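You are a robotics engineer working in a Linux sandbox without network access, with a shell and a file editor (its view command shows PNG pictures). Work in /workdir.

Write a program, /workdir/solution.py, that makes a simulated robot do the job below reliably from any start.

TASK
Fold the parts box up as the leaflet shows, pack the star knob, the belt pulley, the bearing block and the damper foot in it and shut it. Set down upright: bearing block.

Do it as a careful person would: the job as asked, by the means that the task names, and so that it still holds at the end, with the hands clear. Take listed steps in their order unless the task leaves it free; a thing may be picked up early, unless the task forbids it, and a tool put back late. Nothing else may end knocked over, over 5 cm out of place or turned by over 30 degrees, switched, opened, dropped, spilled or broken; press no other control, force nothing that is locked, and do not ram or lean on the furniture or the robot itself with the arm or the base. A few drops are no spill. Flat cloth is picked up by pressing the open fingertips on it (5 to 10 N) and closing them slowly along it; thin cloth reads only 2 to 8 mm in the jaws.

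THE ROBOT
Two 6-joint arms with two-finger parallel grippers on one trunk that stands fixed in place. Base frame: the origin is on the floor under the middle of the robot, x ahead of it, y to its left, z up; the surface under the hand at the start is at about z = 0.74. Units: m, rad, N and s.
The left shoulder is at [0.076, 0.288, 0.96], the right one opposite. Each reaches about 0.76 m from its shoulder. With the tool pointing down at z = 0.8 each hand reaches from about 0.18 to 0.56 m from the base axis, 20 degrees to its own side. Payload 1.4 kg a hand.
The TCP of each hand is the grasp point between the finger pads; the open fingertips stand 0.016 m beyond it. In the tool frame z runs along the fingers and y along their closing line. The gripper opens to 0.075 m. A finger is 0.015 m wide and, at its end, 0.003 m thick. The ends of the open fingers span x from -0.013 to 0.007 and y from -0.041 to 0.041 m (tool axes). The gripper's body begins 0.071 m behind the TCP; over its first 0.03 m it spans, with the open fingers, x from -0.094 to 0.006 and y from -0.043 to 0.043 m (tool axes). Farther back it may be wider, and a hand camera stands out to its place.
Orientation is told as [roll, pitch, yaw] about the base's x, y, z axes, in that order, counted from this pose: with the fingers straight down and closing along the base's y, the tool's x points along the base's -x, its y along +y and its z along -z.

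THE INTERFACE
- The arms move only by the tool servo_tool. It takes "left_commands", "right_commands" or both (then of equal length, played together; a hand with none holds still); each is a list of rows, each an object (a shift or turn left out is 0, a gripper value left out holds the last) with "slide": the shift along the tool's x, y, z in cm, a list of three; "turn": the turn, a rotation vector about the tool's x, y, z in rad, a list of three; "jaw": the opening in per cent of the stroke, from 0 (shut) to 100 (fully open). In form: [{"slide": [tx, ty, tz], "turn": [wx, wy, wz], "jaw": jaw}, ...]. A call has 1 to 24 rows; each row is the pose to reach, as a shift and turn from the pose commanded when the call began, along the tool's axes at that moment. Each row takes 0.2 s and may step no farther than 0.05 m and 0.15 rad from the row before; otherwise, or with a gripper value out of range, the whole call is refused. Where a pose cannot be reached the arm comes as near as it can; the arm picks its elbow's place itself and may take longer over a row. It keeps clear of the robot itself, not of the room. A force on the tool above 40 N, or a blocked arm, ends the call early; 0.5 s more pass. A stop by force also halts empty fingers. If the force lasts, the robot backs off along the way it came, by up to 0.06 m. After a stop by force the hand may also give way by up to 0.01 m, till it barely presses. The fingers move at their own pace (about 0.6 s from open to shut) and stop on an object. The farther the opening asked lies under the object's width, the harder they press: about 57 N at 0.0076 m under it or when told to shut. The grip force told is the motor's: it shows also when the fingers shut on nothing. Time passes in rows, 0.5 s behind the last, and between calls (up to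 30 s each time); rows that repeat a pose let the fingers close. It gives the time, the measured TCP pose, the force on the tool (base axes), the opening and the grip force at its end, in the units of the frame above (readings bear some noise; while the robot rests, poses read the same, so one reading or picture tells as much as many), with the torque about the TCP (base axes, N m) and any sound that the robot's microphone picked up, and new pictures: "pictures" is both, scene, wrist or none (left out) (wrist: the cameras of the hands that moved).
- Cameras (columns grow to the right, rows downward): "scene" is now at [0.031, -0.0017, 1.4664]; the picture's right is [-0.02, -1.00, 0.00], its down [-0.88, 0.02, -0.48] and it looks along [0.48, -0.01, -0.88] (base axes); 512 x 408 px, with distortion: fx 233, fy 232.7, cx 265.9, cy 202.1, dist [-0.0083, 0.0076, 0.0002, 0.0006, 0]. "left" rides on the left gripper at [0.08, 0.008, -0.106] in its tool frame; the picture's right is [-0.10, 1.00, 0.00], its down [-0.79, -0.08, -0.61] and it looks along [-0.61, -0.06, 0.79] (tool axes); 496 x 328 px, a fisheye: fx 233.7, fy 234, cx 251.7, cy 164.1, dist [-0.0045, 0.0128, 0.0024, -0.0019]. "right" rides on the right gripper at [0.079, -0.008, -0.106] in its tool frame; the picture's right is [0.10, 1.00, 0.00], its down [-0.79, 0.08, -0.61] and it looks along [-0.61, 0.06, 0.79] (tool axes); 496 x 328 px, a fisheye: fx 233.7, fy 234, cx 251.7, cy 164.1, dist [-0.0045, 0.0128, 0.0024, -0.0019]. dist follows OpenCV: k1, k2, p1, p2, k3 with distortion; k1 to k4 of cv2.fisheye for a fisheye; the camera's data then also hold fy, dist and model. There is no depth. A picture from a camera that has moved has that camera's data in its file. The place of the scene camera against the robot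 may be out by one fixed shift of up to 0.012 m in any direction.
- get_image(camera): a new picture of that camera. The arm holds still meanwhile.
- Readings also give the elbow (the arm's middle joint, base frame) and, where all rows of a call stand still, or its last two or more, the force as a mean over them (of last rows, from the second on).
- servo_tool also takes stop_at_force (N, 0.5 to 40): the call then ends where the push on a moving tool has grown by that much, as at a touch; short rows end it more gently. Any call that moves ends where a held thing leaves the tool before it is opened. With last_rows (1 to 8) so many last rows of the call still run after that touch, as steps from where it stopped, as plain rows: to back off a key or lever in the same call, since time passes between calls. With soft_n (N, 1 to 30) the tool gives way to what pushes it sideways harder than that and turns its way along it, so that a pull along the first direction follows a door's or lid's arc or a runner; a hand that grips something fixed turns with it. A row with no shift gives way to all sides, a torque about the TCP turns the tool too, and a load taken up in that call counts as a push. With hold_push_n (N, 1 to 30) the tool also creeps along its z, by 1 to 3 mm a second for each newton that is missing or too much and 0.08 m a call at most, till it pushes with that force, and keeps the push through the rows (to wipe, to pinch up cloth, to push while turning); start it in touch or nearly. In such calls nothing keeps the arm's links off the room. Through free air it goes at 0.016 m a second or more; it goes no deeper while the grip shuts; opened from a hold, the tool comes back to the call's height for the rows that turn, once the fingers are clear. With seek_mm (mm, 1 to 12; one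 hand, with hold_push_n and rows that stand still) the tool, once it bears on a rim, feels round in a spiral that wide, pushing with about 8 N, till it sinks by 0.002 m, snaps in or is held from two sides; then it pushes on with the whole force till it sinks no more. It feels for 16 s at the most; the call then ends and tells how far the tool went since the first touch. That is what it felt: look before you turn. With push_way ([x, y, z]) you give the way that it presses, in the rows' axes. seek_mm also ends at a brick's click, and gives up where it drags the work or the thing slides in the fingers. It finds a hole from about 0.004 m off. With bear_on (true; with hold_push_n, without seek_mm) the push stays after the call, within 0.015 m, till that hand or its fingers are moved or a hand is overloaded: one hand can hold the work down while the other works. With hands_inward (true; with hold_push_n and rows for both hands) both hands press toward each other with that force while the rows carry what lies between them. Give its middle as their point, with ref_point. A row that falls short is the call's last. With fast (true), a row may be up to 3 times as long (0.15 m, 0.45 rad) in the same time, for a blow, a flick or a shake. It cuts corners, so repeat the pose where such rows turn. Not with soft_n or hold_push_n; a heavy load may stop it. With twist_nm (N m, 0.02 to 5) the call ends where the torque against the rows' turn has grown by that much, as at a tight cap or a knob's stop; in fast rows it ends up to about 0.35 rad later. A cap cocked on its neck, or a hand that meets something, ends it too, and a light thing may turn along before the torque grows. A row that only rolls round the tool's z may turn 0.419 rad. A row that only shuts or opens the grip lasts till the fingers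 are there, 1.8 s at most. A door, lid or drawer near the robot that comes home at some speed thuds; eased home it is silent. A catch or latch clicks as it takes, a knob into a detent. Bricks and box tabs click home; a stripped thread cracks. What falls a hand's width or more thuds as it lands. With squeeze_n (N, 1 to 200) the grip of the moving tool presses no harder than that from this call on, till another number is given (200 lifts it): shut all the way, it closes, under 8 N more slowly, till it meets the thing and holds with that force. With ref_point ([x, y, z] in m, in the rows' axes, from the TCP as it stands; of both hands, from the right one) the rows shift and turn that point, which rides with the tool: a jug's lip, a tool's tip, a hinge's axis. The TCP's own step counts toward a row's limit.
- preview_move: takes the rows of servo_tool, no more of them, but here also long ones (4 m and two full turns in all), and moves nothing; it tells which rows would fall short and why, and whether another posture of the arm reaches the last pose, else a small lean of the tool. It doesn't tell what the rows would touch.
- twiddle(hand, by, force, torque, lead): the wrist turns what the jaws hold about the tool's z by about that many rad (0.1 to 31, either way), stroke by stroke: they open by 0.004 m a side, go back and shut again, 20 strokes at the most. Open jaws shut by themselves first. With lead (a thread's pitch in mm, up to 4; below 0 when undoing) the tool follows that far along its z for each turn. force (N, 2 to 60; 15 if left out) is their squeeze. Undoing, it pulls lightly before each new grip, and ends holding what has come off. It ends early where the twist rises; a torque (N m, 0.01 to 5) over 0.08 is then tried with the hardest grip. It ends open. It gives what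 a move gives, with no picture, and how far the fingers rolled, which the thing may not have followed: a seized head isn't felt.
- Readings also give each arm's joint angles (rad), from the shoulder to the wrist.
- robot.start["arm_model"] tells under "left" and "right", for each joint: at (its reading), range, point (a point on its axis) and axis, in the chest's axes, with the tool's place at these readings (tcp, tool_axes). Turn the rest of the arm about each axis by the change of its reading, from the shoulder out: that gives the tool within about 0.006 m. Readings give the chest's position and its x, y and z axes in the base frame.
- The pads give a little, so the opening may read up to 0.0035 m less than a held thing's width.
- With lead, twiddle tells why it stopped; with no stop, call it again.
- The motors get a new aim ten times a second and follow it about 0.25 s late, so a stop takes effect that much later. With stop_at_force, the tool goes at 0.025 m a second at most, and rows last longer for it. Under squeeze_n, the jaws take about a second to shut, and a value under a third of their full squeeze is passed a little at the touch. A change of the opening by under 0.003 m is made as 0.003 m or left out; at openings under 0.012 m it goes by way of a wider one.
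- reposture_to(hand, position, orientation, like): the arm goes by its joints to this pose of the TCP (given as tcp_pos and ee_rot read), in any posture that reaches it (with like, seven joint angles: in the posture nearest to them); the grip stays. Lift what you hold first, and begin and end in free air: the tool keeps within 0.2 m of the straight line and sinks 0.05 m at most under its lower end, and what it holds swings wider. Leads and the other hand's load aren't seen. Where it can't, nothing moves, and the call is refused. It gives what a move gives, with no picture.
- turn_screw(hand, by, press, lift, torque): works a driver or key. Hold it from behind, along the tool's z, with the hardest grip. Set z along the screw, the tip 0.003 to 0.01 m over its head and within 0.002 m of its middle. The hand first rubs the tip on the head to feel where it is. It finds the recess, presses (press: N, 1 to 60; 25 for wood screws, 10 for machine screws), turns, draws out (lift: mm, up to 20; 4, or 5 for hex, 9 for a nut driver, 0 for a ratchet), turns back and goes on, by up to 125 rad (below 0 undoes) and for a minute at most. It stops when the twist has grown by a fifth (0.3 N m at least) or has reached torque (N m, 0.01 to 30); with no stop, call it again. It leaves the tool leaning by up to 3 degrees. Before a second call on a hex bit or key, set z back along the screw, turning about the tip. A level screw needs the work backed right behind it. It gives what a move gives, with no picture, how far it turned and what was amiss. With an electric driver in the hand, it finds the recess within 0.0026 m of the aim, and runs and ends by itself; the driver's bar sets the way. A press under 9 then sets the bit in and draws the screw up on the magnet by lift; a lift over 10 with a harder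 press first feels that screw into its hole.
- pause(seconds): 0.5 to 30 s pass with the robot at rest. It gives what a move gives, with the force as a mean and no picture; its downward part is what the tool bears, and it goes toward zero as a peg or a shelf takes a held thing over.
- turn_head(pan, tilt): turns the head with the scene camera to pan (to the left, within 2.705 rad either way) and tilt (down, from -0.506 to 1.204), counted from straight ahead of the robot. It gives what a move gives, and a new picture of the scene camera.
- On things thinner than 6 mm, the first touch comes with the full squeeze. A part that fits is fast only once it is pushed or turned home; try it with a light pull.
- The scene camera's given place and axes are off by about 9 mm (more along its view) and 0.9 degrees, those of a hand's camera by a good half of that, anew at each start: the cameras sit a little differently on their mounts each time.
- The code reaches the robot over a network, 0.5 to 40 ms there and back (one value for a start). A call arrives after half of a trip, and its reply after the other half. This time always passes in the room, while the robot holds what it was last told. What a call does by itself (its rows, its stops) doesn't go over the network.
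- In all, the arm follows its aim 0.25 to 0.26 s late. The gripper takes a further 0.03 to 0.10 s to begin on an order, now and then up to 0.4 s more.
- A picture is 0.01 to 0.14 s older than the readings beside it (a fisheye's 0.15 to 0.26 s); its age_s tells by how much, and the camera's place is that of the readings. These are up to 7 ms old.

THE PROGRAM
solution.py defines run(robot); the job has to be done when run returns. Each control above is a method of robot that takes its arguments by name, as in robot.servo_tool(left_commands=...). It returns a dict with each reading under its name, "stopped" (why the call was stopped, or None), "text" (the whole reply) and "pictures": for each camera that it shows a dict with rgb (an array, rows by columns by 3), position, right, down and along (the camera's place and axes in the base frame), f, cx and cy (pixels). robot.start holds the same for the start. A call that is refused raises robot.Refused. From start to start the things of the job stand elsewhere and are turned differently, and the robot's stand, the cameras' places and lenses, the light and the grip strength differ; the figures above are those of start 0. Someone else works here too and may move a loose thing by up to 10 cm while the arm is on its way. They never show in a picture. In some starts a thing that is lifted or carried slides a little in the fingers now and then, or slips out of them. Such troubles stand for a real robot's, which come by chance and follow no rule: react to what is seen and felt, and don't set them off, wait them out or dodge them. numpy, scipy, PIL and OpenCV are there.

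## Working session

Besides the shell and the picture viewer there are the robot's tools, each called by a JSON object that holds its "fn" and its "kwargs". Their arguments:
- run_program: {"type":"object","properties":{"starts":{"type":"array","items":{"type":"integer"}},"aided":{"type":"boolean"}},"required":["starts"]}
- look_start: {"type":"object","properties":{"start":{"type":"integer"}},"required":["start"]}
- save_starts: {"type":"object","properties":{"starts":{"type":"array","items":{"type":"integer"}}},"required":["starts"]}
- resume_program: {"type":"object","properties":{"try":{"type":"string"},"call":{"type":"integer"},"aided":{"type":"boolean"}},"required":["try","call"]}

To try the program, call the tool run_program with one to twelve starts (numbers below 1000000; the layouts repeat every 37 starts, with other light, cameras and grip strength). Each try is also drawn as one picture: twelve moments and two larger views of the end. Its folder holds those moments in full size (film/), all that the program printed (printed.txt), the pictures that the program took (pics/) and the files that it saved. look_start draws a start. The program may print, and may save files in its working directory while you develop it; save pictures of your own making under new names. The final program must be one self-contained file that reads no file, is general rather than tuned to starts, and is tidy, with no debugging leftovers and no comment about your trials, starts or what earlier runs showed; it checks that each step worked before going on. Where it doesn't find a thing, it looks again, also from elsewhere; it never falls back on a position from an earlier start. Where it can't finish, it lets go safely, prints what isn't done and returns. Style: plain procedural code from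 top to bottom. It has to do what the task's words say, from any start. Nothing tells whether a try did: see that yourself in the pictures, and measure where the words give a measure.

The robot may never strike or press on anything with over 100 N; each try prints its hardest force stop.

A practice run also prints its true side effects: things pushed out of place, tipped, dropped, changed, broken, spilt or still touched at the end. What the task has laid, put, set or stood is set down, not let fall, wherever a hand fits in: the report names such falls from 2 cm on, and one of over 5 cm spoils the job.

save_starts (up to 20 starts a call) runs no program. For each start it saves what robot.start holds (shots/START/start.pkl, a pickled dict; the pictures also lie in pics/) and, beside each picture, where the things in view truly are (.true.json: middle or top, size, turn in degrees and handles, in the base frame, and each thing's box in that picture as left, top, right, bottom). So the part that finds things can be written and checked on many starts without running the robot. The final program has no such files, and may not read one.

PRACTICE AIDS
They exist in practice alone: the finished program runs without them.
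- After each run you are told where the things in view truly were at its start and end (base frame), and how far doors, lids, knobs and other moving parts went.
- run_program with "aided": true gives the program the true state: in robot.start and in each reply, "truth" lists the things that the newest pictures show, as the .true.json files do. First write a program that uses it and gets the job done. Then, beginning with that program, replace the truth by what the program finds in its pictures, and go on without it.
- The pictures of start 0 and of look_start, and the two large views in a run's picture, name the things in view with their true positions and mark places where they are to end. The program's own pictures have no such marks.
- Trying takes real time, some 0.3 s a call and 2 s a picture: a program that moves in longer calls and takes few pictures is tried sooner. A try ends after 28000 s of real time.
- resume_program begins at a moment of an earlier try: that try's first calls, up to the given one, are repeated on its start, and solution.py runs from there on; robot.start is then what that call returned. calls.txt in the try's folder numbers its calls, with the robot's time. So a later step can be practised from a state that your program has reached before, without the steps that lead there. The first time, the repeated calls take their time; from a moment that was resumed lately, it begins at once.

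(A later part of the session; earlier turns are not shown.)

```bash
cd /workdir; cat src/40_survey.py src/80_shut.py src/50_hands.py
```

```text
# ---------------------------------------------------------------- the table from above

CELL = 3.0
MAP_X, MAP_Y = np.meshgrid(np.arange(120, 860, CELL), np.arange(-420, 660, CELL), indexing='ij')


def outline_points(step):
    """Points along the outlines of all panels of the flat blank."""
    sides = [(a, b) for _, _, _, o in PANELS.values() for a, b in zip(np.array(o), np.roll(o, -1, 0))]
    return np.vstack([np.linspace(a, b, int(norm(b - a) / step) + 1, endpoint=False) for a, b in sides])


def colours(rgb):
    """Redness, yellowness and brightness, all as logarithms."""
    r, g, b = np.moveaxis(np.log(rgb.astype(np.float32) + 3), -1, 0)
    return r - g, g - b, (r + g + b) / 3


def disc(size):
    return cv2.getStructuringElement(cv2.MORPH_ELLIPSE, (size, size))


def table_map(pic):
    """The scene picture laid onto the table: its colours, and where they are those of wood or card."""
    top = sample(cv2.GaussianBlur(pic['rgb'].astype(np.float32), (0, 0), 0.6),
                 project(pic, camera_of(pic), np.stack([MAP_X, MAP_Y, 0 * MAP_X + TABLE], -1)))
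    red, yellow, light = colours(top)
    middle = (abs(MAP_X - 520) < 170) & (abs(MAP_Y - 100) < 150)
    red, yellow, light = [c - np.median(c[middle]) for c in (red, yellow, light)]
    wood = (abs(red) < 0.11) & (abs(yellow) < 0.2) & (light > -0.6)
    return red, yellow, light, cv2.morphologyEx(wood.astype(np.uint8), cv2.MORPH_OPEN, disc(3))


def find_table_edge(light):
    """The x of the table's near edge, or of where the robot's plate hides it."""
    profile = np.median(light[:, (MAP_Y[0] > -200) & (MAP_Y[0] < 450)], axis=1)
    rise = profile[3:] - profile[:-3]
    steep = np.nonzero((rise > 0.2) & (MAP_X[3:, 0] < 400))[0]
    return MAP_X[steep[-1] + 1, 0] if len(steep) else 190.0


def find_blank(red, yellow, light, wood):
    """Match the flat blank's outline (card is yellower than wood) and creases. Gives its place and the match's lead."""
    inner = cv2.erode(wood, disc(5)).astype(np.float32)
    tint = (yellow - 1.5 * red) * inner
    tint = np.clip(tint - cv2.GaussianBlur(tint, (0, 0), 25) / (cv2.GaussianBlur(inner, (0, 0), 25) + 1e-3), -0.05, 0.05) * inner
    soft = cv2.GaussianBlur(light, (0, 0), 0.8)
    layers = np.dstack([tint, soft, inner])
    cell = lambda points: np.round((np.array(points)[..., 1::-1] + [195, 159]) / CELL * 16).astype(np.int32)
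    shape, lines = np.zeros((107, 170), np.float32), np.zeros((2, 107, 170), np.float32)
    for _, _, _, outline in PANELS.values():
        cv2.fillPoly(shape, [cell(outline)], 1, shift=4)
    for _, kind, middle, way, half in zip(*MARKS):
        if kind in ('crease', 'slot'):
            cv2.line(lines[int(abs(way[1]) > 0.5)], *[tuple(cell(middle + way * half * s).tolist()) for s in (1, -1)], 1, 1, shift=4)
    rim = cv2.GaussianBlur(shape, (0, 0), 1) - cv2.GaussianBlur(shape, (0, 0), 6)
    lines = [cv2.GaussianBlur(t, (0, 0), 0.9) for t in lines]
    X, Y = np.meshgrid(np.arange(-480, 480, CELL), np.arange(-510, 630, CELL), indexing='ij')
    found = []
    for yaw in np.arange(-180, 180, 2.5):
        spots = np.stack([X, Y], -1) @ rz(yaw)[:2, :2].T + [400, 170]
        t, s, ok = cv2.split(sample(layers, (spots - [MAP_X[0, 0], MAP_Y[0, 0]])[..., ::-1] / CELL))
        ridges = [cv2.blur(cv2.Sobel(s, cv2.CV_32F, 2 - 2 * i, 2 * i) * (ok > 0.99), (1 + 6 * i, 7 - 6 * i)) for i in (0, 1)]
        score = cv2.matchTemplate(t, rim, cv2.TM_CCORR)
        score += 0.5 * sum(cv2.matchTemplate(np.clip(r, -0.06, 0.06), line, cv2.TM_CCORR) for r, line in zip(ridges, lines))
        i, j = np.unravel_index(score.argmax(), score.shape)
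        found.append((score.max(), vec(*spots[i + 53, j + 65], yaw)))
    score, place = max(found, key=lambda f: f[0])
    return place, score / max(s for s, p in found if abs(wrap(p[2] - place[2])) > 20)


def distance_from(mask):
    """Signed distance (mm) from a region of the map."""
    return (cv2.distanceTransform(1 - mask, cv2.DIST_L2, 5) - cv2.distanceTransform(mask, cv2.DIST_L2, 5)) * CELL


def note_things(red, yellow, light, _, shift):
    """File the distances from all things on the table and from the tall stand, and how far left the things on the right come."""
    white = np.median(np.r_[yellow[(abs(yellow + 0.22) < 0.1) & (light > -0.5)], -0.23])
    things = (yellow < 0.68 * white) | (yellow > 0.22) | (abs(red) > 0.2) | (light < -0.6)
    things = cv2.morphologyEx((things & (MAP_X > S['edge'] + 12)).astype(np.uint8), cv2.MORPH_OPEN, disc(5))
    things = cv2.morphologyEx(things, cv2.MORPH_CLOSE, disc(9))
    things = cv2.warpAffine(things, np.c_[np.eye(2), shift[1::-1] / CELL], things.shape[::-1], borderMode=cv2.BORDER_REPLICATE)
    count, labels, sizes, _ = cv2.connectedComponentsWithStats(things)
    S['taken'], stand = -150.0, things * ((MAP_X > 420) & (MAP_Y > 150))
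    for i in range(1, count):
        own = labels == i
        near = own & (MAP_X < 680)
        if sizes[i, cv2.CC_STAT_AREA] < 120:
            things[own] = stand[own] = 0
        elif near.any() and np.median(MAP_Y[near]) < S['places'][-1][1] - 80:
            S['taken'] = max(S['taken'], MAP_Y[near].max())
    S['clear'], S['stand'] = distance_from(things), distance_from(stand)


def plan_path(start, goal):
    """Places on the way of the flat blank from start to goal that keep it on the table and clear of other things."""
    turned = wrap(goal[2] - start[2])
    yaws = start[2] + turned * np.linspace(0, 1, int(max(abs(turned) / 8, norm(goal[:2] - start[:2]) / 25, 2)) + 1)
    cells = grid(np.arange(250, 511, 10.0), np.arange(0, 351, 10.0))
    outline, apart = outline_points(30), norm(cells[:, None] - cells) ** 2
    cost, steps = norm(cells - start[:2]) ** 2, []
    for yaw in yaws[1:-1]:
        clear = on_map(S['clear'], cells[:, None] + outline @ rz(yaw)[:2, :2].T).min(1) - 15
        cost = cost + 20 * np.minimum(clear, 0) ** 2 + 20 * np.minimum(cells[:, 0] - S['edge'] - 70, 0) ** 2
        steps.append((cost[:, None] + apart).argmin(0))
        cost = (cost[:, None] + apart).min(0)
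    path, cell = [goal], norm(cells - goal[:2]).argmin()
    for yaw, step in zip(yaws[-2:0:-1], steps[::-1]):
        cell = step[cell]
        path.insert(0, vec(*cells[cell], yaw))
    path[-1] = vec(*goal[:2], yaws[-1])
    return [start] + path


# ---------------------------------------------------------------- shutting

def lid_folds(angle, wings=60):
    """The folds with the lid turned by angle from lying flat behind the box (180: shut)."""
    back = min(angle, 90)
    return {**S['folds'], 'back': back, 'lid': angle - back, 'left wing': wings, 'right wing': wings}


def astride(angle, wings, down=3, inward=0, ahead=6, up=0):
    """The right hand with one fingertip on the flap's root and the other on the right wing."""
    folds = lid_folds(angle, wings)
    on_top = spot('lid', folds, 50, 247.1) + [0, -ahead, up]
    return two_tips(spot('right wing', folds, 103.7, 212.8), on_top, vec(-inward, 0, 0), vec(0, 0, -down), 5)


def straddle(angle, wings, down=0, inward=0, off=0):
    """The left hand with one fingertip on the lid and the other on the left wing."""
    folds = lid_folds(angle, wings)
    on_lid, on_wing = spot('lid', folds, -56, 204.8, -off), spot('left wing', folds, -103.7, 208.8)
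    return two_tips(on_lid + [0, 5, 0], on_wing + [0, 5, 0], vec(0, 0, -down), vec(inward, 0, 0), 8)


def on_lid(angle, down=0, ahead=0, off=0, along=42):
    """The left hand's shut fingertips bearing on the lid."""
    R = rx(8) @ ry(-26) @ rz(90)
    return pose(spot('lid', lid_folds(angle), -36, 114.8 + along, -off), R, corner(R), 0, (0, -ahead, -down))


def stand_lid():
    """The left hand holds the front wall; the right one pushes the lid over the vertical and pins it by the flap's root."""
    low, high = turn(np.radians([21, 44, 0])) @ rz(65), rx(5) @ ry(45) @ rz(90)
    R = ry(-30)

    def front(opening=0, down=0):
        return pose((-42, -68.2, 29), R, corner(R), opening, (0, 0, -down))

    def behind(angle, x, along, opening, push, off=0):
        return against('lid', lid_folds(angle), (x, 114.8 + along), blend(low, high, (angle - 45) / 50), opening, 1, push, off)

    def on_flap(angle, along, down, up=0):
        return pose(spot('flap', lid_folds(angle), 54, 247.1 + along) + UP * up, high, (0, 30, 16), 60, (0, 0, -down))

    first = against('lid', {'back': fold('back') - 3, 'lid': fold('lid')}, (66, 170), low, 0, 1, 0, 6)
    travel(100, left=backed(front(26), 45), right=shifted(first, (50, 0, 0)))
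    settle('left')
    go('left', front(26), step=12, stop_at_force=22)
    jaws(left=0)
    if not 5 < gap('left') < 16:
        raise Trouble('the front wall is not between the fingers')
    move(left=[front(0, 5)], right=[first], step=15)
    settle('right')
    keys = ((55, 66, 60, 0, 2), (70, 64, 72, 0, 2), (85, 60, 92, 20, 2), (100, 56, 108, 50, 2), (112, 54, 120, 60, 1.5))
    S['folds'].update(back=90, lid=26)
    go('right', *[behind(*key) for key in keys], step=12)
    settle('right')
    go('right', on_flap(113, 0, 0, 8.5), on_flap(113, 7, 0, 3), on_flap(116, 6, 3.5), step=12)
    jaws(left=26)
    go('left', backed(front(26), 30), pose((-100, -75, 75), R @ rz(15), jaw=0), pose((-160, -75, 80), R @ rz(55)), step=20)


def wings_in():
    """Press both wings in beyond a right angle and lower the lid until they are between the side walls."""
    def play(*keys):
        move(right=[astride(angle, wings, right, inward, 4, up) for angle, wings, inward, right, up, _, _ in keys],
             left=[straddle(angle, wings - 8, left, inward * 0.9, off) for angle, wings, inward, _, _, left, off in keys], step=6)

    rest = min(fold('left wing'), fold('right wing'), 64)
    ready = straddle(122, rest - 15, off=8)
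    move(right=[astride(118, rest - 15), astride(122, rest - 8)], left=[shifted(ready, (-50, 10, 25)), ready], step=20)
    settle('left')
    play((122, rest, 0, 3, 0, 0, 6), (122, 83, 2, 3, 0, 0, 4), (123, 105, 4.5, 3, 0, 0, 2), (125, 105, 4.5, 3, 0, 1, 0), (127, 105, 4.5, 1.5, 9, 2.5, 0))
    S['folds'].update({'lid': 35, 'left wing': 99, 'right wing': 97})
    if (force('right') - force('left')) @ here()[1][:, 0] < 1.5 and glance(SIDE, 0.2, [0]) is None:
        raise Trouble('the lid is not between the hands')
    S['folds'].update({'lid': 64, 'left wing': 90, 'right wing': 90})
    play((135, 105, 4.5, 1.5, 9, 2.5, 0), (143, 105, 4.5, 1, 9, 2.5, 0), (151, 102, 4, 1, 9, 2.5, 0))
    play((153, 82, 0, 0, 9, 3, 0), (154, 72, 0, 0, 9, 3, 0), (157, 70, 0, 1.5, 1, 1, 0))
    go('left', shifted(straddle(155, 60), (0, 0, 28)), on_lid(156, off=22), on_lid(156, off=2), on_lid(156, 2.5), step=12)
    right = (*aim('right'), None, NO_LOAD)
    go('right', shifted(right, (20, 0, 25)), shifted(right, (40, -50, 30), 0), step=15)
    S['folds']['lid'] = 67


def flap_in():
    """The right hand pushes the flap behind the front wall; the left one bears on the lid only late, as the lid must not sink before."""
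    def tuck(angle, flap, push=0, along=27, off=0):
        return against('flap', {**lid_folds(angle), 'flap': flap}, (-15, 247.1 + along), rx(20) @ ry(40) @ rz(180), 0, 0, push, off)

    ready = tuck(157, min(fold('flap'), 62) - 8, off=6)
    move(right=[shifted(ready, (0, -12, 20)), ready], left=[on_lid(155, 0.5)], step=20)
    settle('right')
    move(right=[tuck(157, 64), tuck(157, 76, 1), tuck(157, 90, 3), tuck(159, 114, 5, 28), STAY],
         left=[STAY, STAY, on_lid(156, 1.8, 1), on_lid(156, 5, 3)], step=4)
    move(right=[tuck(163, 112, 5, 25), tuck(169, 104, 5, 16)], left=[on_lid(163, 13, 3), on_lid(170, 18, 3)], step=3)
    S['folds'].update(lid=80, flap=90)
    go('right', tuck(169, 97, 0, 15, 10), shifted(tuck(169, 97, 0, 15, 25), (10, 0, 10)), step=8)
    travel(right=look_pose('right', 'front'))


def press_lid():
    def near_flap(angle, down=0, off=0):
        return on_lid(angle, down, 0, off, 100)

    go('left', on_lid(168, off=6), near_flap(165, off=8), near_flap(168, 2), near_flap(173, 5), STAY, step=8)
    blocked = (where('left')[0] - aim('left')[0])[2] > 5
    if not blocked:
        go('left', near_flap(177, 6), near_flap(180, 7), STAY, step=4)
        call('pause', seconds=6)
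    go('left', near_flap(170), near_flap(170, off=45), step=10)
    S['folds']['lid'] = 75 if blocked else 90


def shut_lid(attempt):
    angle = fold('back') + fold('lid')
    if angle < 140:
        straighten(work_place('shut'))
        S['sights'] = ['creases', 'front']
        stand_lid()
        wings_in()
    elif min(fold('left wing'), fold('right wing')) < 65 or angle > 163 and fold('flap') < 75:
        raise Trouble('a wing or the flap lies outside the box')
    else:
        travel(130, left=on_lid(angle, off=10))
    if angle < 163:
        flap_in()
    press_lid()


# ---------------------------------------------------------------- hands at the box
# A pose is (position, rotation, opening, load). Turns R are told in the box frame, counted from straight down:
# rz(90) has the camera toward the front, rx(+) tilts the hand toward the front and ry(+) toward the right.

HAND = {1: 'right', -1: 'left'}
MIRROR = np.diag([-1.0, 1.0, 1.0])
FINGER = np.array([(6 - u * (13 + h), v * (2.6 + 0.27 * h), 16 - h)
                   for h in np.arange(0, 72, 1.5) for u in np.linspace(0, 1, 8) for v in (0, 1)])
BODY = np.array([(x, y, z) for x in (-97, 10) for y in (-62, 62) for z in (-50, -95)] + [(102, 0, -100), (102, 0, -132), (0, 45, 10), (0, -45, 10)])


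def here():
    return box_frame(S['places'][-1])


def sided(s, R):
    """A turn for the right hand (s = 1), or its mirror image for the left one (s = -1)."""
    return R if s > 0 else MIRROR @ R @ MIRROR @ rz(180)


def lean(toward, by, yaw):
    return rz(toward) @ ry(by) @ rz(yaw - toward)


def blend(R0, R1, share):
    return R0 @ turn(turn_of(R0.T @ R1) * np.clip(share, 0, 1))


def corner(R, y=0):
    """The lower corner of a fingertip."""
    return min(((6, y, 16), (-7, y, 16)), key=lambda at: (R @ DOWN @ at)[2])


def pose(point, R, at=(0, 0, 16), jaw=None, push=(0, 0, 0)):
    """The pose that has the tool's point `at` on a point of the box frame and pushes there."""
    c, B = here()
    R, F = B @ R @ DOWN, B @ vec(*push)
    return c + B @ vec(*point) - R @ vec(*at), R, jaw, np.r_[F, np.cross(R @ vec(*at), F)]


def shifted(p, by, jaw=None):
    """A pose moved along the box's axes, without its load."""
    return p[0] + here()[1] @ vec(*by), p[1], p[2] if jaw is None else jaw, NO_LOAD


def backed(p, by, jaw=None):
    """A pose drawn back along the fingers, without its load."""
    return p[0] - p[1][:, 2] * by, p[1], p[2] if jaw is None else jaw, NO_LOAD


def pitched(p, angle, up=0):
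    """A pose carried along when the box is tipped forward about its front crease."""
    c, B = here()
    pivot, W = c + B @ vec(0, -72, 0), B @ rx(angle) @ B.T
    return pivot + W @ (p[0] - pivot) + UP * up, W @ p[1], p[2], p[3]


def spot(name, folds, x, y, z=0):
    R, t = frames(folds)[name]
    return t + R @ vec(x, y, z)


def finger_points(opening, fingers=(-1, 1)):
    return np.vstack([(FINGER + [0, opening / 2, 0]) * [1, s, 1] for s in fingers])


def against(name, folds, at, R, opening=0, finger=0, push=0, off=0):
    """The pose at which a finger (0: both) just bears on a panel's outer face, with its tip over the point `at` of the blank."""
    Rp, t = frames(folds)[name]
    tip = vec(0, finger * opening / 2, 16)
    points = (finger_points(opening, [finger] if finger else [-1, 1]) - tip) @ (R @ DOWN).T @ Rp + vec(*at, 0)
    outline = np.array(PANELS[name][3], float)[[0, 1, 10, 11] if name == 'inner' else slice(None)]
    way, d = unit(np.roll(outline, -1, 0) - outline), points[:, None, :2] - outline
    depth = points[(way[:, 0] * d[..., 1] - way[:, 1] * d[..., 0] > 0).all(1), 2].max()
    return pose(t + Rp @ vec(*at, -depth - off), R, tip, opening, Rp[:, 2] * push)


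def pinch(name, folds, at, heading, flip, opening=0):
    """The pose that has a panel between the pads, the fingers pointing along it in the direction heading of the blank."""
    Rp, t = frames(folds)[name]
    z, y = vec(cos(heading), sin(heading), 0), UP * flip
    return pose(t + Rp @ vec(*at, 1.5), Rp @ np.stack([np.cross(y, z), y, z], 1) @ DOWN, (0, 0, 0), opening)


def two_tips(a, b, push_a, push_b, pitch):
    """The pose with one fingertip on a and the other on b, each pushing, and the camera toward the front."""
    c, B = here()
    y, opening = unit(b - a), norm(b - a)
    z = unit(np.cross(y, vec(0, cos(pitch), sin(pitch))))
    R = B @ np.stack([np.cross(y, z), y, z], 1)
    load = sum(np.r_[B @ F, np.cross(R @ vec(0, s * opening / 2, 16), B @ F)] for F, s in ((push_a, -1), (push_b, 1)))
    return c + B @ (a + b) / 2 - R[:, 2] * 16, R, opening, load


def on_map(layer, points):
    return sample(layer, (points[..., 1::-1] - [MAP_Y[0, 0], MAP_X[0, 0]]) / CELL, edge=cv2.BORDER_REPLICATE)


def room(hand, poses):
    """How far the arm stays from its limits (rad) and the hand from the robot's plate, its shoulder and the leaflet's stand (dm)."""
    joints, margins = zip(*[motor_joints(hand, *p[:2]) for p in poses])
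    body = np.array([p + BODY @ R.T for p, R in (pose_for(hand, q) for q in joints)])
    plate = norm(body - np.clip(body, [-300, -500, 785], [163, 500, 862])).min() - 8
    shoulder = norm((body - SHOULDER[hand])[..., :2]).min() - 85
    stand = on_map(S['stand'], body - (body[..., 2:] - TABLE) * [0.55, 0, 0]).min() if 'stand' in S else 99
    return min(*margins, plate / 100, shoulder / 100, stand / 100)


def easiest(hand, choices, poses_for):
    """The first choice that leaves the arm ample room at all its poses, or else the one that leaves the most."""
    return max(choices, key=lambda choice: min(room(hand, poses_for(choice)), 0.25))


def jaws(squeeze=40, **openings):
    """Open or shut the fingers where the hands stand."""
    move(**{hand: [(None, None, opening, None)] + [STAY] * 3 for hand, opening in openings.items()}, squeeze_n=squeeze)


def way_between(hand, start, goal, over):
    """Poses through free air: straight, or if need be by way of a height over the table, turning as the joints would."""
    (p0, R0), (p1, R1, opening) = start[:2], goal[:3]
    a, b = [easiest(hand, [vec(*p[:2], max(p[2], TABLE + over)) + unit(SHOULDER[hand] - p) * [k, k, 0] * (p[2] < TABLE + over) for k in (0, 10, 20)],
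                    lambda c: [(c, R)]) for p, R in ((p0, R0), (p1, R1))]
    qa, qb = motor_joints(hand, a, R0)[0], motor_joints(hand, b, R1)[0]
    across = []
    for t in (0.2, 0.4, 0.6, 0.8):
        (swung, R), straight = true_pose(hand, qa + (qb - qa) * t, S['cal'][hand]), a + (b - a) * t
        swung[2] = max(swung[2], straight[2])
        across.append(easiest(hand, [(straight + (swung - straight) * k, R, None, NO_LOAD) for k in (0, 0.5, 1)], lambda p: [p]))
    return [(a, R0, None, NO_LOAD), (a, R0, opening, NO_LOAD), *across, (b, R1, opening, NO_LOAD), (p1, R1, opening, NO_LOAD)]


def travel(over=0, **goals):
    move(**{hand: way_between(hand, aim(hand), goal, over) for hand, goal in goals.items()}, step=40)


def parked(hand):
    return vec(215, 470 * SIDE[hand], 960), rz(20 * SIDE[hand]) @ DOWN, None, NO_LOAD


def park(*hands):
    """Draw the hands back beside the robot; by the joints, where the direct way is barred."""
    try:
        travel(130, **{hand: parked(hand) for hand in hands})
    except Halted:
        let_go()
        for hand in hands:
            S['aim'][hand] = motor_joints(hand, *parked(hand)[:2])[0]
            anchor(hand)


def aside(hand):
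    """Out of the other hand's way, and not far."""
    return vec(330, S['places'][-1][1] * 0.6 + SIDE[hand] * 320, 930), DOWN, None, NO_LOAD
```

```bash
cd /workdir; grep -n "adrift" src/*.py; cat src/55_look.py; cat src/90_dev.py; cat exp/r0.py exp/r1.py; cat tools/ed.py; cat tools/t.sh
```

```text
src/10_motion.py:233:            S['adrift'] = True
src/55_look.py:27:    if S.pop('adrift', False):


# ---------------------------------------------------------------- looking

def watching(point, R, distance, opening=75):
    """The pose from which a hand's camera sees a point of the box frame, clear of the fingers."""
    return pose(point, R, vec(80, 0, -106) + vec(-0.38, 0, 0.925) * distance, opening)


SIGHTS = {'creases': ((25, -10, 5), 44, 270), 'sides': ((15, -5, 20), 22, 285), 'front': ((15, -58, 20), 22, 285),
          'body': ((15, 15, 20), 22, 305), 'lid': ((15, 130, 80), 22, 255)}


def look_pose(hand, sight):
    (x, y, z), out, distance = SIGHTS[sight]
    s, leans = -SIDE[hand], ((0, 0), (-6, 0), (8, 4), (12, 10), (16, 16), (24, 10), (30, 18), (8, -8), (16, -16))
    return easiest(hand, [watching((x * s, y, z), rx(t) @ ry((out + more) * s) @ rz(90), distance) for t, more in leans], lambda p: [p])


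def views_from(sight):
    """Pictures of both hands' cameras; a hand that cannot take its place stands aside."""
    poses = {hand: look_pose(hand, sight) for hand in SIDE}
    try:
        travel(**{hand: p if room(hand, [p]) > 0 else aside(hand) for hand, p in poses.items()})
    except Halted:
        let_go()
    if S.pop('adrift', False):
        for hand in SIDE:
            anchor(hand)
    return [mask_fingers(view) for view in snap(*SIDE)]


def look(*doubtful):
    """Measure the box's place and folds; look again, also from elsewhere, where it is not recognised or has moved far."""
    for more in ([], ['body'], ['creases', 'sides']):
        sights = dict.fromkeys(more + (['lid'] if 20 < fold('back') < 70 else []) + S['sights'])
        fit = recognise([view for sight in sights for view in views_from(sight)], doubtful)
        if fit['share'] > 0.27:
            moved = norm(fit['place'][:2] - S['places'][-1][:2])
            S['places'].append(fit['place'])
            S['folds'], S['measured'] = dict(fit['folds']), dict(fit['folds'])
            if moved < 25 or more:
                return
    raise Trouble('the box was not recognised')


def glance(hands, enough, *searches):
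    """Look for the box from where the hands are. Gives its place, or None."""
    views = [mask_fingers(view) for view in snap(*hands)]
    for shifts in searches:
        fit = match_box(views, (), S['folds'], shifts)
        if fit['share'] > enough:
            return fit['place']


# ---- dev only
import pickle
np.set_printoptions(precision=1, suppress=True, linewidth=170)
SHORT={'parts box '+k:v for k,v in {'right side':'RS','left side':'LS','right front ear':'RFE','left front ear':'LFE','right back ear':'RBE','left back ear':'LBE','front wall':'FW','wall top':'WT','inner wall':'IW','back wall':'BW','lid':'LID','lid flap':'FL','left lid wing':'LW','right lid wing':'RW'}.items()}
MINE={'RS':'right side','LS':'left side','RFE':'right front ear','LFE':'left front ear','RBE':'right back ear','LBE':'left back ear','FW':'front','WT':'rim','IW':'inner','BW':'back','LID':'lid','FL':'flap','LW':'left wing','RW':'right wing'}
def T():
    return {t['name']:t for t in S['reply'].get('truth',[])}
def tb(Tr):
    b=Tr['parts box']; a=np.radians(b['yaw'])
    ys=[(np.arctan2(t['axis'][1],t['axis'][0])-a+np.pi/4)%(np.pi/2)-np.pi/4 for n,t in Tr.items() if SHORT.get(n) in('RS','LS','FW','BW','WT','IW')]
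    return vec(b['centre'][0]*1000,b['centre'][1]*1000,np.degrees(a+(np.mean(ys) if ys else 0)))
def tf(Tr):
    return {MINE[v]:Tr[k]['now'] for k,v in SHORT.items() if k in Tr}
def ts(only=None):
    t=T(); b=t.get('parts box')
    s=f"[{b['centre'][0]*1000:.0f} {b['centre'][1]*1000:.0f} {b['yaw']:.0f}"+(f" z{b['centre'][2]*1000:.0f} t{b['tilt']}" if b['tilt'] else '')+'] ' if b else ''
    return s+' '.join(f"{v}{t[k]['now']:.0f}" for k,v in SHORT.items() if k in t and abs(t[k]['now'])>0.4 and (only is None or v in only))
def hs(h):
    p,R=where(h); a,A=aim(h); B=rz(S['places'][-1][2])
    return f"{h[0]} e{B.T@(p-a)} F{np.round(B.T@force(h)).astype(int)} g{gap(h):.0f}"
def log(tag,*hands,only=None):
    print(tag,*[hs(h) for h in hands],ts(only),S['reply'].get('heard') or '')
REC=[]; _call=call; _bring=bring_about; _drag=drag_blank; _sight=sight_blank
DEV={'pics':False,'split':24}; TR=open('trace.txt','w')
def call(name,**a):
    import sys
    S['calls']=S.get('calls',0)+1
    if DEV['pics'] and name=='servo_tool' and 'pictures' not in a: a['pictures']='wrist'
    r=_call(name,**a)
    if name=='turn_head': REC.append(dict(tag='scene',pic=r['pictures']['scene'],truth=T(),calls=S['calls']))
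    f=sys._getframe(1); names=[]
    while f and len(names)<2:
        if f.f_code.co_name not in('move','go','play'): names.append(f.f_code.co_name+(':%d'%(f.f_lineno-f.f_code.co_firstlineno) if f.f_code.co_name not in('travel','jaws','settle','snap') else ''))
        f=f.f_back
    if S['places']:
        c,B=here(); hh=[h for h in SIDE if h+'_commands' in a]; Tr=T(); fo=tf(Tr); inv={v:k for k,v in MINE.items()}; old=S.setdefault('traced',{})
        ch=' '.join(f'{inv[k]}{v:.0f}' for k,v in fo.items() if abs(v-old.get(k,0))>1.5); old.update({k:v for k,v in fo.items() if abs(v-old.get(k,0))>1.5})
        i3=lambda v:','.join('%.0f'%x for x in v).replace('-0,','0,')
        tip=lambda p:p[0]+p[1][:,2]*16
        d=''
        if 'parts box' in Tr and 'err' in S:
            d=tb(Tr)+S['err']-S['places'][-1]; d[2]=wrap(d[2]); d[:2]=B[:2,:2].T@d[:2]; t=Tr['parts box']['tilt']; d=(f'box d{i3(d)}' if abs(d).max()>1.5 else '')+(f' t{t}' if t else '')
        print(S['calls'],names[0] if ':' in names[0] else names[0]+'<'+names[1],*[f"{h[0].upper()}[{i3(B.T@(tip(aim(h))-c))}] e{i3(B.T@(tip(where(h))-tip(aim(h))))} F{i3(B.T@force(h))} g{gap(h):.0f}" for h in hh],ch,d,r.get('heard') or '',
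              'STOP '+r['stopped'][:70] if r.get('stopped') else '','REACH '+r['text'][r['text'].index('out of reach')-30:][:200] if 'out of reach' in r.get('text','') else '',file=TR,flush=True)
    return r
import inspect
exec(open('/workdir/src/10_motion.py').read().split('def move(')[1].split('def go(')[0].join(['def move(','']).replace(', 24):',", DEV['split']):").replace('first + 24',"first + DEV['split']"))
def slim(v): return {**v,'pic':{k:x for k,x in v['pic'].items() if k not in('light','free')}}
def state(): return pickle.loads(pickle.dumps({k:v for k,v in S.items() if k not in('robot','reply','read','views','tips','lastviews')}))
def dump(): pickle.dump(REC,open('rec.pkl','wb'))
_look=look; _recognise=recognise
def recognise(views,doubtful):
    before=state(); fit=_recognise(views,doubtful); Tr=T(); inv={v:k for k,v in MINE.items()}
    st={**before,'places':before['places']+[fit['place']],'folds':fit['folds'],'measured':fit['folds']}
    old=S.setdefault('shown',{}); tr=tf(Tr); f=fit['folds']; e=''
    if 'parts box' in Tr:
        if 'err' not in S: S['err']=fit['place']-tb(Tr); S['err'][2]=wrap(S['err'][2]); print('err',S['err'],'edge',round(S['edge']),'taken',round(S['taken']))
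        d=fit['place']-tb(Tr)-S['err']; d[2]=wrap(d[2]); e=f' E{np.round(d).astype(int)}' if abs(d*[1,1,2]).max()>4 else ''
    new={k:v for k,v in {**f,**tr}.items() if abs(v-old.get(k,0))>4.5 or (abs(v-f.get(k,0))>8 and k in doubtful)}; old.update(new)
    d=fit['place']-S['places'][-1]
    print(f"{S['calls']}:"+' '.join(f'{inv[k]}{v:.0f}'+(f'({f.get(k,0):.0f})' if abs(v-f.get(k,0))>4.5 else '') for k,v in new.items())+(f' d{np.round(d).astype(int)}' if abs(d).max()>8 else '')+e+(f" s{fit['share']:.2f}" if fit['share']<.42 else ''),end='; ')
    st.update(err=S.get('err'),shown=dict(old))
    if st['err'] is None: del st['err']
    REC.append(dict(tag=S.get('step'),views=[slim(v) for v in views],truth=Tr,before=before,state=st,calls=S['calls'],doubtful=doubtful,fit=fit))
    return fit
def bring_about(what,*a,**k):
    S['step']=what; _bring(what,*a,**k)
def sight_blank(hand,number):
    n=len(S['views']); ok=_sight(hand,number)
    if not ok: print('miss',hand[0],number,end='; ')
    if ok and S.get('dragged') is not None and 'parts box' in T():
        d=tb(T())-S.pop('dragged'); d[2]=wrap(d[2]); print('drag',np.round(d).astype(int),end='; ')
    return ok
def drag_blank(path):
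    _drag(path); S['dragged']=S['places'][-1].copy()
def restore(robot,run,calls):
    r=[r for r in pickle.load(open(f'/workdir/runs/{run}/rec.pkl','rb')) if r['calls']==calls and 'state' in r][0]
    S.clear(); S.update(r['state'],robot=robot,reply=robot.start,read=robot.start,views=[],tips={h:[] for h in SIDE})
def resume(robot,*points):
    q=np.r_[[joints_for(h,vec(*robot.start[h+'_tcp_pos'])*1000,Rot.from_euler('xyz',robot.start[h+'_ee_rot']).as_matrix()@DOWN)[0] for h in SIDE]]
    def off(pt):
        r=[r for r in pickle.load(open(f'/workdir/runs/{pt[0]}/rec.pkl','rb')) if r['calls']==pt[1] and 'state' in r][0]
        return abs(np.array([r['state']['aim'][h] for h in SIDE])-q).sum()
    restore(robot,*min(points,key=off))
def guarded(job):
    try: job()
    except Exception as e:
        import traceback; print('FAIL',S.get('calls'),repr(e)[:150],[(f.name,f.lineno) for f in traceback.extract_tb(e.__traceback__)][-4:])
    dump()
_find=find_part; _pp=pack_part
def find_part(name,pic,cam,near=None):
    o,p=_find(name,pic,cam,near); t=T().get(name)
    REC.append(dict(tag='part',name=name,pic={k:x for k,x in pic.items() if k not in('light','free')},cam=cam,near=near,truth=t,calls=S['calls']))
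    if t and o>0 and 'err' in S: d=p[:2]-vec(*t['centre'][:2])*1000-S['err'][:2]; print(S['calls'],'see',name,f'{o:.2f}',np.round(d,1),round(wrap(2*(p[2]-t['yaw']))/2) if name==BLOCK else '',file=TR)
    else: print(S['calls'],'see',name,o,bool(t),file=TR)
    return o,p
_tp=take_part
def take_part(name,waiting,plan):
    try: return _tp(name,waiting,plan)
    finally: print(S['calls'],'plan',name,plan and np.round(vec(plan[0],plan[1],*plan[3],*plan[4])),S['tried'][-1:],file=TR)
def pack_part(name,waiting,plan):
    _pp(name,waiting,plan); t=T().get(name); c,B=here()
    print(f"{S['calls']}:{name[:3]} {plan[2][0]}{plan[3][1]}"+(f'>{plan[4][1]}' if plan[4][1]!=plan[3][1] else ''),np.round((B.T@(vec(*t['centre'])*1000+S['err']*[1,1,0]-c))[:2]-SPOTS[S['packed'][name]][:2]).astype(int) if t else '?',f"t{t['tilt']}" if t and t['tilt'] else '',end='; ')
_glance=glance; _mb=match_box
def match_box(views,*a):
    fit=_mb(views,*a); S['lastfit']=(fit['share'],fit['place']); S['lastviews']=views; return fit
def glance(hands,*a):
    st={k:v for k,v in state().items() if k!='lastviews'}; p=_glance(hands,*a)
    print(S['calls'],'glance %.2f'%S['lastfit'][0],np.round(S['lastfit'][1]-S['places'][-1],1),file=TR)
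    if p is None or S['lastfit'][0]<a[0]+.1: print('%d:glance%.2f'%(S['calls'],S['lastfit'][0]),end='; ')
    REC.append(dict(tag='glance',views=[slim(v) for v in S.pop('lastviews')],truth=T(),before=st,calls=S['calls'])); return p
_run=run
def run(robot): guarded(lambda:_run(robot))
def sub(f,a,b,n=1):
    f='/workdir/'+f; s=open(f).read(); assert a in s,(f,a); open(f,'w').write(s.replace(a,b,n))
def between(f,a,b,new):
    f='/workdir/'+f; s=open(f).read(); i=s.index(a); j=s.index(b,i+1) if b else len(s); open(f,'w').write(s[:i]+new+s[j:])
#!/bin/bash
cd /workdir; echo "== $1"; awk -v a=$2 -v b=$3 '$1>=a && $1<=b' runs/$1/trace.txt | grep -v "anchor\|snap\|^right\|^left" | sed 's/  */ /g' | cut -c1-${4:-170}
```

```bash
cd /workdir; cat src/57_blank.py; cat src/54_see.py
```

```text
# ---------------------------------------------------------------- the flat blank
# Views for calibration, told for the right hand: point looked at, tilt to the front, tilt outward, turn, distance.
VIEWS = (((0, 20), 0, 22, 90, 245), ((20, 70), 25, 10, 90, 225), ((50, -40), 15, 28, 45, 215), ((20, 0), 0, 42, 90, 235),
         ((20, -50), 0, 28, 170, 215), ((30, 130), 22, 40, 70, 235), ((60, -20), -10, 5, 90, 205), ((0, 40), 12, -8, 125, 215))


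def survey():
    """With the arms out of the way, find the blank, the table's edge and the things around in the head camera's picture."""
    park(*SIDE)
    best = None
    for pan, tilt in ((0.2, 1.05), (0.4, 1.15), (0.05, 0.95)):
        layers = table_map(call('turn_head', pan=pan, tilt=tilt)['pictures']['scene'])
        place, lead = find_blank(*layers)
        if best is None or lead > best[0]:
            best = lead, place, layers, (pan, tilt)
        if lead > 1.25:
            break
    _, place, layers, S['gaze'] = best
    S['places'].append(place.copy())
    S['edge'] = find_table_edge(layers[2])
    note_things(*layers, np.zeros(2))
    return place, layers


def toward_shoulder(hand, point, by):
    """A turn in the base frame that tilts the hand toward its own shoulder."""
    return turn(np.cross(UP, unit((SHOULDER[hand] - point) * [1, 1, 0])) * np.radians(by))


def view_pose(hand, number):
    (x, y), tilt, out, yaw, distance = VIEWS[number]
    s, (c, B) = -SIDE[hand], here()
    R = rz(-90) @ sided(s, rx(tilt) @ ry(out) @ rz(yaw))
    return easiest(hand, [watching((s * x, y, 0), B.T @ toward_shoulder(hand, c, by) @ R, distance) for by in (0, 8, 16, 24, -8, -16)], lambda p: [p])


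def snap(*hands):
    """Pictures of the hands' cameras, taken at rest."""
    move(**{hand: [STAY, STAY] for hand in hands}, pictures='wrist')
    return [view_of(hand, prepare(S['reply']['pictures'][hand])) for hand in hands]


def sight_blank(hand, number):
    """Take one view of the flat blank and add it to the calibration. Tells whether the blank was recognised."""
    p = view_pose(hand, number)
    if room(hand, [p]) < 0.16 or p[0][2] < TABLE + 55:
        return False
    try:
        travel(100, **{hand: p})
    except Halted:
        let_go()
        return False
    view, = snap(hand)
    note_fingertips(view)
    cam = expected_camera(view, S['cal'][hand], S['places'][-1])
    sure = sum(v['hand'] == hand for v in S['views']) >= 3 and S['views'][-1]['place'] == len(S['places']) - 1
    fit = view['fit'] = fit_view(view['pic'], cam, {}, 6, (5, 1)) if sure else {'count': 0, 'share': 0}
    if fit['count'] < 25 or fit['share'] < 0.65:
        fit = view['fit'] = fit_view(view['pic'], shift_search(view['pic'], cam, {}, 60), {}, 10, (20, 4))
        if fit['count'] < 25 or fit['share'] < 0.55:
            return False
        if sure and norm(fit['cam'][0] - cam[0]) > 20:
            S['places'].append(S['places'][-1].copy())
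    keep_view(view)
    calibrate()
    return True


def study_blank(hand, wanted):
    """Have one hand look at the blank until it has the wanted number of good views."""
    park(OTHER[hand])
    good = 0
    for number in range(len(VIEWS)):
        good += sight_blank(hand, number)
        if good == wanted or number - good > 2:
            break
    return good


def locate_blank():
    """Find the blank and learn both arms' errors roughly."""
    for _ in range(3):
        S['views'].clear()
        place, layers = survey()
        if study_blank('left', 3) >= 2 and study_blank('right', 3) >= 2:
            shift = np.clip(S['places'][-1] - place, -30, 30)
            note_things(*layers, shift)
            S['edge'], S['gaze shift'] = S['edge'] + shift[0], vec(*shift[:2], 0)
            return
    raise Trouble('the blank was not found')


def pressing_turn(hand, point):
    """A turn of the hand for pressing on a point of the table, and the room that it leaves the arm."""
    def poses(R):
        return [(point + UP * z - R[:, 2] * 16, R) for z in (0, 60)]

    turns = [toward_shoulder(hand, point, by) @ rx(-SIDE[hand] * out) @ DOWN for by, out in ((0, 24), (0, 33), (12, 24), (10, 33), (24, 16), (36, 8))]
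    R = easiest(hand, turns, poses)
    return R, room(hand, poses(R))


def pressing(hand, points):
    """Poses for shut fingertips that come down on the first point, draw what lies there along the others, and rise."""
    def press(i, up, F):
        R = blend(first, last, i / end)
        at = R @ corner(R @ DOWN)
        return points[i] + up * UP - at, R, 0, np.r_[F, np.cross(at, F)]

    first, last, end, down = pressing_turn(hand, points[0])[0], pressing_turn(hand, points[-1])[0], len(points) - 1, -9 * UP
    pushes = [5.5 * (b - a) / max(norm(b - a), 5) + down for a, b in zip(points, points[1:])]
    points = [*points[:-1], points[-1] + (pushes[-1] - down) * 0.6]
    return [press(0, 12, 0 * UP), press(0, 0, 0 * UP), press(0, 0, down), press(0, 0, pushes[0]), *[press(i + 1, 0, F) for i, F in enumerate(pushes)],
            press(end, 0, down), press(end, 0, 0 * UP), press(end, 60, 0 * UP)]


def drag_blank(path):
    """Press on two small panels of the blank (on large ones the fingers slip) and draw it along the places of a path, as far as they reach."""
    spots = [vec(x * s, y, 3) for x, y in ((108, -96), (108, 93), (98, 192), (118, 0)) for s in (1, -1)]
    tracks = [np.array([c + B @ at for c, B in map(box_frame, path)]) for at in spots]
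    rooms = {hand: np.array([[pressing_turn(hand, p)[1] * (p[0] > S['edge'] + 20) for p in track] for track in tracks]) for hand in SIDE}

    def reach(pair):
        apart, least = tracks[pair[0]] - tracks[pair[1]], np.minimum(rooms['left'][pair[0]], rooms['right'][pair[1]])
        ample, tight = [int(np.cumprod((least > need) & (apart[:, 1] > 110) & (norm(apart) > 180)).sum()) for need in (0.17, 0.08)]
        return (ample if ample > 1 else min(tight, 3)), ample > 1, apart[:, 1].mean()

    pair = max([(a, b) for a in range(8) for b in range(8)], key=lambda pair: (reach(pair)[0] * (1 if max(pair) < 6 else 0.5), reach(pair)))
    count = reach(pair)[0]
    if count < 2:
        raise Trouble('the blank cannot be reached with both hands')
    ways = {hand: pressing(hand, tracks[i][:count]) for hand, i in zip(('left', 'right'), pair)}
    travel(70, **{hand: way[0] for hand, way in ways.items()})
    move(**ways, step=12)
    S['places'].append(path[count - 1])


def flat_place():
    """The work place for the flat blank, shifted a little where something stands in the way."""
    shifts = [vec(x, y, yaw) for x in (0, 10) for y in (0, 10) for yaw in (0, -3, -6)]
    clear = [on_map(S['clear'], (c + np.insert(outline_points(30), 2, 0, 1) @ B.T)[None]).min() for c, B in map(box_frame, work_place('flat') + shifts)]
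    return work_place('flat') + shifts[np.argmax(np.minimum(clear, 10) - np.abs(shifts) @ [0.2, 0.2, 1])]


def place_blank():
    """Draw the blank to where both hands can work on it, and calibrate the arms there."""
    for _ in range(7):
        goal = flat_place()
        if norm(S['places'][-1][:2] - goal[:2]) < 10 and abs(wrap(S['places'][-1][2] - goal[2])) < 4:
            break
        try:
            drag_blank(plan_path(S['places'][-1], goal))
        except Halted:
            let_go()
            locate_blank()
        if not study_blank('left', 2):
            locate_blank()
    rough = len(S['views'])
    if study_blank('right', 8) < 5 or study_blank('left', 8) < 5:
        raise Trouble('the arms could not be calibrated on the blank')
    del S['views'][:rough]
    calibrate()


# ---------------------------------------------------------------- seeing the folded box
# The brightness across each mark is foretold by casting rays at the panels, and compared with the picture's.

def make_slabs():
    """The panels as convex bodies: their names, and per face its normal, its offset and whether it is a cut edge."""
    slabs = []
    for name, (_, _, _, outline) in PANELS.items():
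        hinges = [(vec(*p[1]), vec(*p[2])) for child, p in PANELS.items() if p[0] and name in (child, p[0])]
        for part in ([0, 1, 10, 11], [2, 3, 4, 5], [6, 7, 8, 9]) if name == 'inner' else [slice(None)]:
            corners, faces = np.array(outline, float)[part], [(0, 0, 1, 3, 0), (0, 0, -1, 0, 0)]
            for a, b in zip(corners, np.roll(corners, -1, 0)):
                n = unit(b - a)[::-1] * [1, -1]
                faces.append((*n, 0, n @ a, not any(abs((a - h) @ w) + abs((b - h) @ w) < 0.1 for h, w in hinges)))
            slabs.append((name, (faces + faces[:2])[:8]))
    return [name for name, _ in slabs], np.array([faces for _, faces in slabs], np.float32)


SLABS = make_slabs()
ACROSS = np.arange(-16, 17) / 2
WINDOW = np.exp(-ACROSS ** 2 / 18) / np.exp(-ACROSS ** 2 / 18).sum()
NEARBY = grid(np.arange(-14, 15, 2), np.arange(-14, 15, 2), np.arange(-4, 5) * 1.25)
FAR_ROUND = grid(np.arange(-90, 91, 30), np.arange(-90, 91, 30), np.arange(-30, 31, 10))


def shade(rays, eye, placed):
    """Depth and log brightness along rays: faces are darker the more they turn from the ceiling, and near other faces."""
    names, faces = SLABS
    normals = (faces[..., :3] @ np.array([placed[name][0].T for name in names])).astype(np.float32)
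    ahead = (faces[..., 3:4] + normals @ np.array([placed[name][1] - eye for name in names])[..., None]).astype(np.float32)
    rays, each = rays.astype(np.float32), np.arange(len(rays))
    rate = normals @ rays.T + np.float32(1e-9)
    far = ahead / rate
    enter = far * (rate < 0)
    depth = enter.max(1)
    depth[depth > np.where(rate < 0, np.inf, far).min(1)] = np.inf
    slab = depth.argmin(0)
    face, card = enter[slab, :, each].argmax(1), depth[slab, each] < np.inf
    facing = np.where(card[:, None], normals[slab, face], UP)
    depth = np.where(card, depth[slab, each], eye[2] / np.maximum(-rays[:, 2], 0.05))
    probe = (rays * depth[:, None] + facing * 42).astype(np.float32)
    near = np.clip(1 - np.minimum((normals @ probe.T - ahead).max(1).min(0), probe[:, 2] + eye[2]) / 42, 0, 1)
    lit = np.where(card, 0.62 * facing[:, 2] - 0.42, 0.06)
    return depth, lit - 0.42 * near ** 2.3 * np.maximum(lit + 0.9, 0.2) - 0.6 * card * faces[slab, face, 4]


def compare(pic, cam, folds, reach, panels=PANELS):
    """For the visible marks: numbers, picture points, normals, weights, and how well they fit at each half pixel of shift."""
    placed, ids = frames(folds), np.nonzero(np.isin(MARKS[0], list(panels)))[0]
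    ends = mark_places(folds, ids, vec(-0.9, 0, 0.9))
    uv = project(pic, cam, ends)
    keep = (sample(pic['free'], uv, cv2.INTER_NEAREST).min(1) > 0) & (norm(uv[:, 2] - uv[:, 0]) > 3)
    ids, ends, centre, along = ids[keep], ends[keep], uv[keep, 1], (uv[keep, 2] - uv[keep, 0]) / 2
    if not len(ids):
        return ids, centre, centre, np.zeros(0), np.zeros((0, 4 * reach + 1))
    sight = ends[:, 1] - cam[0]
    across = unit(np.cross(sight, ends[:, 2] - ends[:, 0])) * norm(sight)[:, None] / pic['f']
    rays = unit(sight[:, None] + across[:, None] * ACROSS[:, None])
    depth, model = [a.reshape(len(ids), -1) for a in shade(rays.reshape(-1, 3), cam[0], placed)]
    inside = [placed[name][0][:, 2] @ way < 0 for name, way in zip(MARKS[0][ids], sight)]
    groove = np.select([MARKS[1][ids] == 'slot', MARKS[1][ids] != 'edge'], [0.4, 0.1]) * inside
    model = gaussian_filter1d(model - groove[:, None] * np.exp(-(ACROSS / 1.8) ** 2), 2, axis=1, order=1, mode='nearest') * 2
    step, shifts = project(pic, cam, ends[:, 1] + across) - centre, np.arange(-16 - 2 * reach, 17 + 2 * reach) / 2
    points = centre[:, None, None] + step[:, None, None] * shifts[:, None, None] + along[:, None, None] * np.linspace(-1, 1, 9)[:, None]
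    seen = gaussian_filter1d(sample(pic['light'], points).mean(2), 1.2, axis=1, order=1, mode='nearest') * 2
    seen, free = [sliding_window_view(a, len(ACROSS), 1) for a in (seen, sample(pic['free'], points, cv2.INTER_NEAREST).min(2))]
    foretold, found, clear = (model ** 2 @ WINDOW)[:, None] + 1e-6, seen ** 2 @ WINDOW + 1e-5, free @ WINDOW > 0.93
    alike = (seen * model[:, None]) @ WINDOW / np.sqrt(np.sqrt(foretold * found) * (foretold + found) / 2)
    keep = (depth[:, 12:21].max(1) > norm(sight) - 7) & clear.any(1)
    weight = foretold[:, 0] / (foretold[:, 0] + 0.012 ** 2) / np.maximum(np.exp(-norm(centre[:, None] - centre) ** 2 / 50) @ keep, 1)
    normal = unit(along[:, ::-1] * [-1, 1])
    return [a[keep] for a in (ids, centre, normal / (normal * step).sum(1)[:, None], weight, (alike - 0.4) * weight[:, None] * clear)]


def camera_at(view, place, error=np.zeros(6)):
    """A hand's camera in the frame of the box at this place."""
    position, R = expected_camera(view, S['cal'][view['hand']], place)
    return position + error[:3], turn(np.radians(error[3:])) @ R


def shifts_of(view, marks, folds, place, error, loose=()):
    """By how many pixels the marks shift across per unit of the box's place, of the camera's error and of the loose folds."""
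    ids, uv, normal = marks[:3]
    points, cam = mark_places(folds, ids), camera_at(view, place, error)
    moved = [(camera_at(view, place + step[:3], error + step[3:]), points) for step in np.eye(9) * 0.1]
    moved += [(cam, mark_places({**folds, name: folds.get(name, 0) + 0.1}, ids)) for name in loose]
    return np.stack([((project(view['pic'], *m) - uv) * normal).sum(1) * 10 for m in moved], 1)


def vote_place(views, folds, place, panels):
    """The place near this one that the marks speak for most, after their worth."""
    votes = -0.002 * norm(NEARBY * [1, 1, 2]) ** 2
    for view in views:
        marks = compare(view['pic'], camera_at(view, place), folds, 16, panels)
        columns = np.clip(32.5 + 2 * shifts_of(view, marks, folds, place, np.zeros(6))[:, :3] @ NEARBY.T, 0, 64).astype(int)
        votes = votes + np.take_along_axis(maximum_filter1d(marks[4], 5, axis=1), columns, 1).sum(0)
    return votes.max(), place + NEARBY[votes.argmax()]


def refine(views, fit, loose, reaches, panels=PANELS):
    """Fit the box's place, the loose folds and a small error of each camera to the marks."""
    x, first = np.r_[fit['place'], [fit['folds'].get(name, 0) for name in loose], np.ravel(fit['errors'])], 3 + len(loose)
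    usual, spread = np.r_[x[:first], np.zeros(6 * len(views))], np.r_[20, 20, 8, [5] * len(loose), [1, 1, 1, 0.22, 0.22, 0.22] * len(views)]
    for reach in (*reaches, 1):
        place, folds, errors = x[:3], {**fit['folds'], **dict(zip(loose, x[3:]))}, x[first:].reshape(-1, 6)
        found = [compare(view['pic'], camera_at(view, place, error), folds, reach, panels) for view, error in zip(views, errors)]
        weight, table = [np.concatenate([marks[i] for marks in found]) for i in (3, 4)]
        if reach == 1:
            break
        J = np.vstack([shifts_of(view, marks, folds, place, errors[i], loose) @ np.eye(len(x))[np.r_[0:3, first + 6 * i:first + 6 * i + 6, 3:first]]
                       for i, (view, marks) in enumerate(zip(views, found))])
        j = np.clip((table * np.exp(-np.linspace(-0.7, 0.7, 4 * reach + 1) ** 2)).argmax(1), 1, 4 * reach - 1)
        a, b, c = [table[np.arange(len(j)), j + k] for k in (-1, 0, 1)]
        shift = (j - 2 * reach + np.clip((a - c) / np.minimum(2 * (a - 2 * b + c), -1e-6), -1, 1)) / 2
        sure, step = np.clip(b / 0.4, 0, 1) * np.clip((2 * b - a - c) / 0.015, 0, 1), 0 * x
        for _ in range(5):
            w = sure / (max(0.7, reach / 3.5) ** 2 + (shift - J @ step) ** 2 / 2)
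            step = np.linalg.solve(J.T @ (J * w[:, None]) + np.diag(spread ** -2), J.T @ (w * shift) + (usual - x) / spread ** 2)
        x = x + step
    worth = table.max(1).sum()
    return {'place': place, 'folds': folds, 'errors': errors, 'worth': worth, 'share': worth / (0.6 * weight.sum() + 3)}


def carried_by(name):
    return [name] + [n for child, p in PANELS.items() if p[0] == name for n in carried_by(child)]


def settings(name):
    """The ways in which a fold, and those that go with it, may stand."""
    if name == 'rim':
        return [{'front': a, 'rim': b * k, 'inner': b * (1 - k)} for a in range(0, 96, 5) for b in range(0, 181, 15) for k in (0.25, 0.5)]
    if name == 'back':
        return [{'back': a, 'lid': b} for a in (0, 10, 20, 30, 42, 54, 66, 78, 90) for b in range(0, 94 if a > 70 else 45, 3)]
    return [{name: a} for a in range(-60 if 'ear' in name else 0, 125 if 'ear' in name else 101, 3)]


def scan(views, fit, name):
    """Try all settings of a fold: first by the marks of its own panels, then the best ones by all marks."""
    cams, choices = [camera_at(view, fit['place'], error) for view, error in zip(views, fit['errors'])], settings(name)
    present = {key: fit['folds'].get(key, 0) for key in choices[0]}

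    def worth(choice, panels):
        change = min(max(abs(choice[key] - present[key]) for key in present) / 15, 1)
        return sum(compare(view['pic'], cam, {**fit['folds'], **choice}, 2, panels)[4].max(1).sum() for view, cam in zip(views, cams)) - change

    best = []
    for choice in sorted(choices, key=lambda choice: -worth(choice, carried_by(next(iter(present))))):
        if len(best) < 8 and all(max(abs(choice[key] - other[key]) for key in present) > 5 for other in best):
            best.append(choice)
    return {**fit, 'folds': {**fit['folds'], **max([present] + best, key=lambda choice: worth(choice, PANELS))}}


def match_box(views, doubtful, folds, shifts):
    """Find the box in the views, near its last place or its shifts, and measure the folds; the doubtful ones may stand anyhow."""
    fits = []
    known = set(PANELS) - {n for name in doubtful for key in settings(name)[0] for n in carried_by(key)} if len(shifts) > 1 else PANELS
    for _, place in sorted((vote_place(views, folds, S['places'][-1] + shift, known) for shift in shifts), key=lambda vote: -vote[0])[:3]:
        fit = refine(views, {'place': place, 'folds': folds, 'errors': np.zeros((len(views), 6))}, (), (4,), known)
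        for name in doubtful:
            fit = scan(views, fit, name)
        raised = {n for name in PANELS if name in doubtful or abs(fit['folds'].get(name, 0)) > 4 for n in carried_by(name)}
        fits += [refine(views, fit, sorted(raised - S['fast']), reaches) for reaches in ((5, 3, 2, 2), (2, 2), ())]
    return max(fits, key=lambda fit: fit['worth'])


def recognise(views, doubtful):
    """Match the box as the last step should have left it; failing that, as it was before, and then farther off."""
    fits = []
    for shifts, enough in (([0], 0.33), (FAR_ROUND, 0)):
        for folds in (S['folds'], {**S['measured'], **{name: S['folds'][name] for name in S['fast']}}):
            fits.append(match_box(views, doubtful, folds, shifts))
            if fits[-1]['share'] > 0.45:
                break
        best = max(fits, key=lambda fit: fit['worth'])
        if best['share'] > enough:
            break
    return best


def mask_fingers(view):
    for finger in (-1, 1):
        uv = project(view['pic'], mounted(view['mount'], S['cal'][view['hand']]), finger_points(view['gap'], [finger]))
        hull = cv2.convexHull(np.round(uv).astype(np.int32))
        cv2.fillConvexPoly(view['pic']['free'], hull, 0)
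        cv2.polylines(view['pic']['free'], [hull], True, 0, 3)
    return view
```

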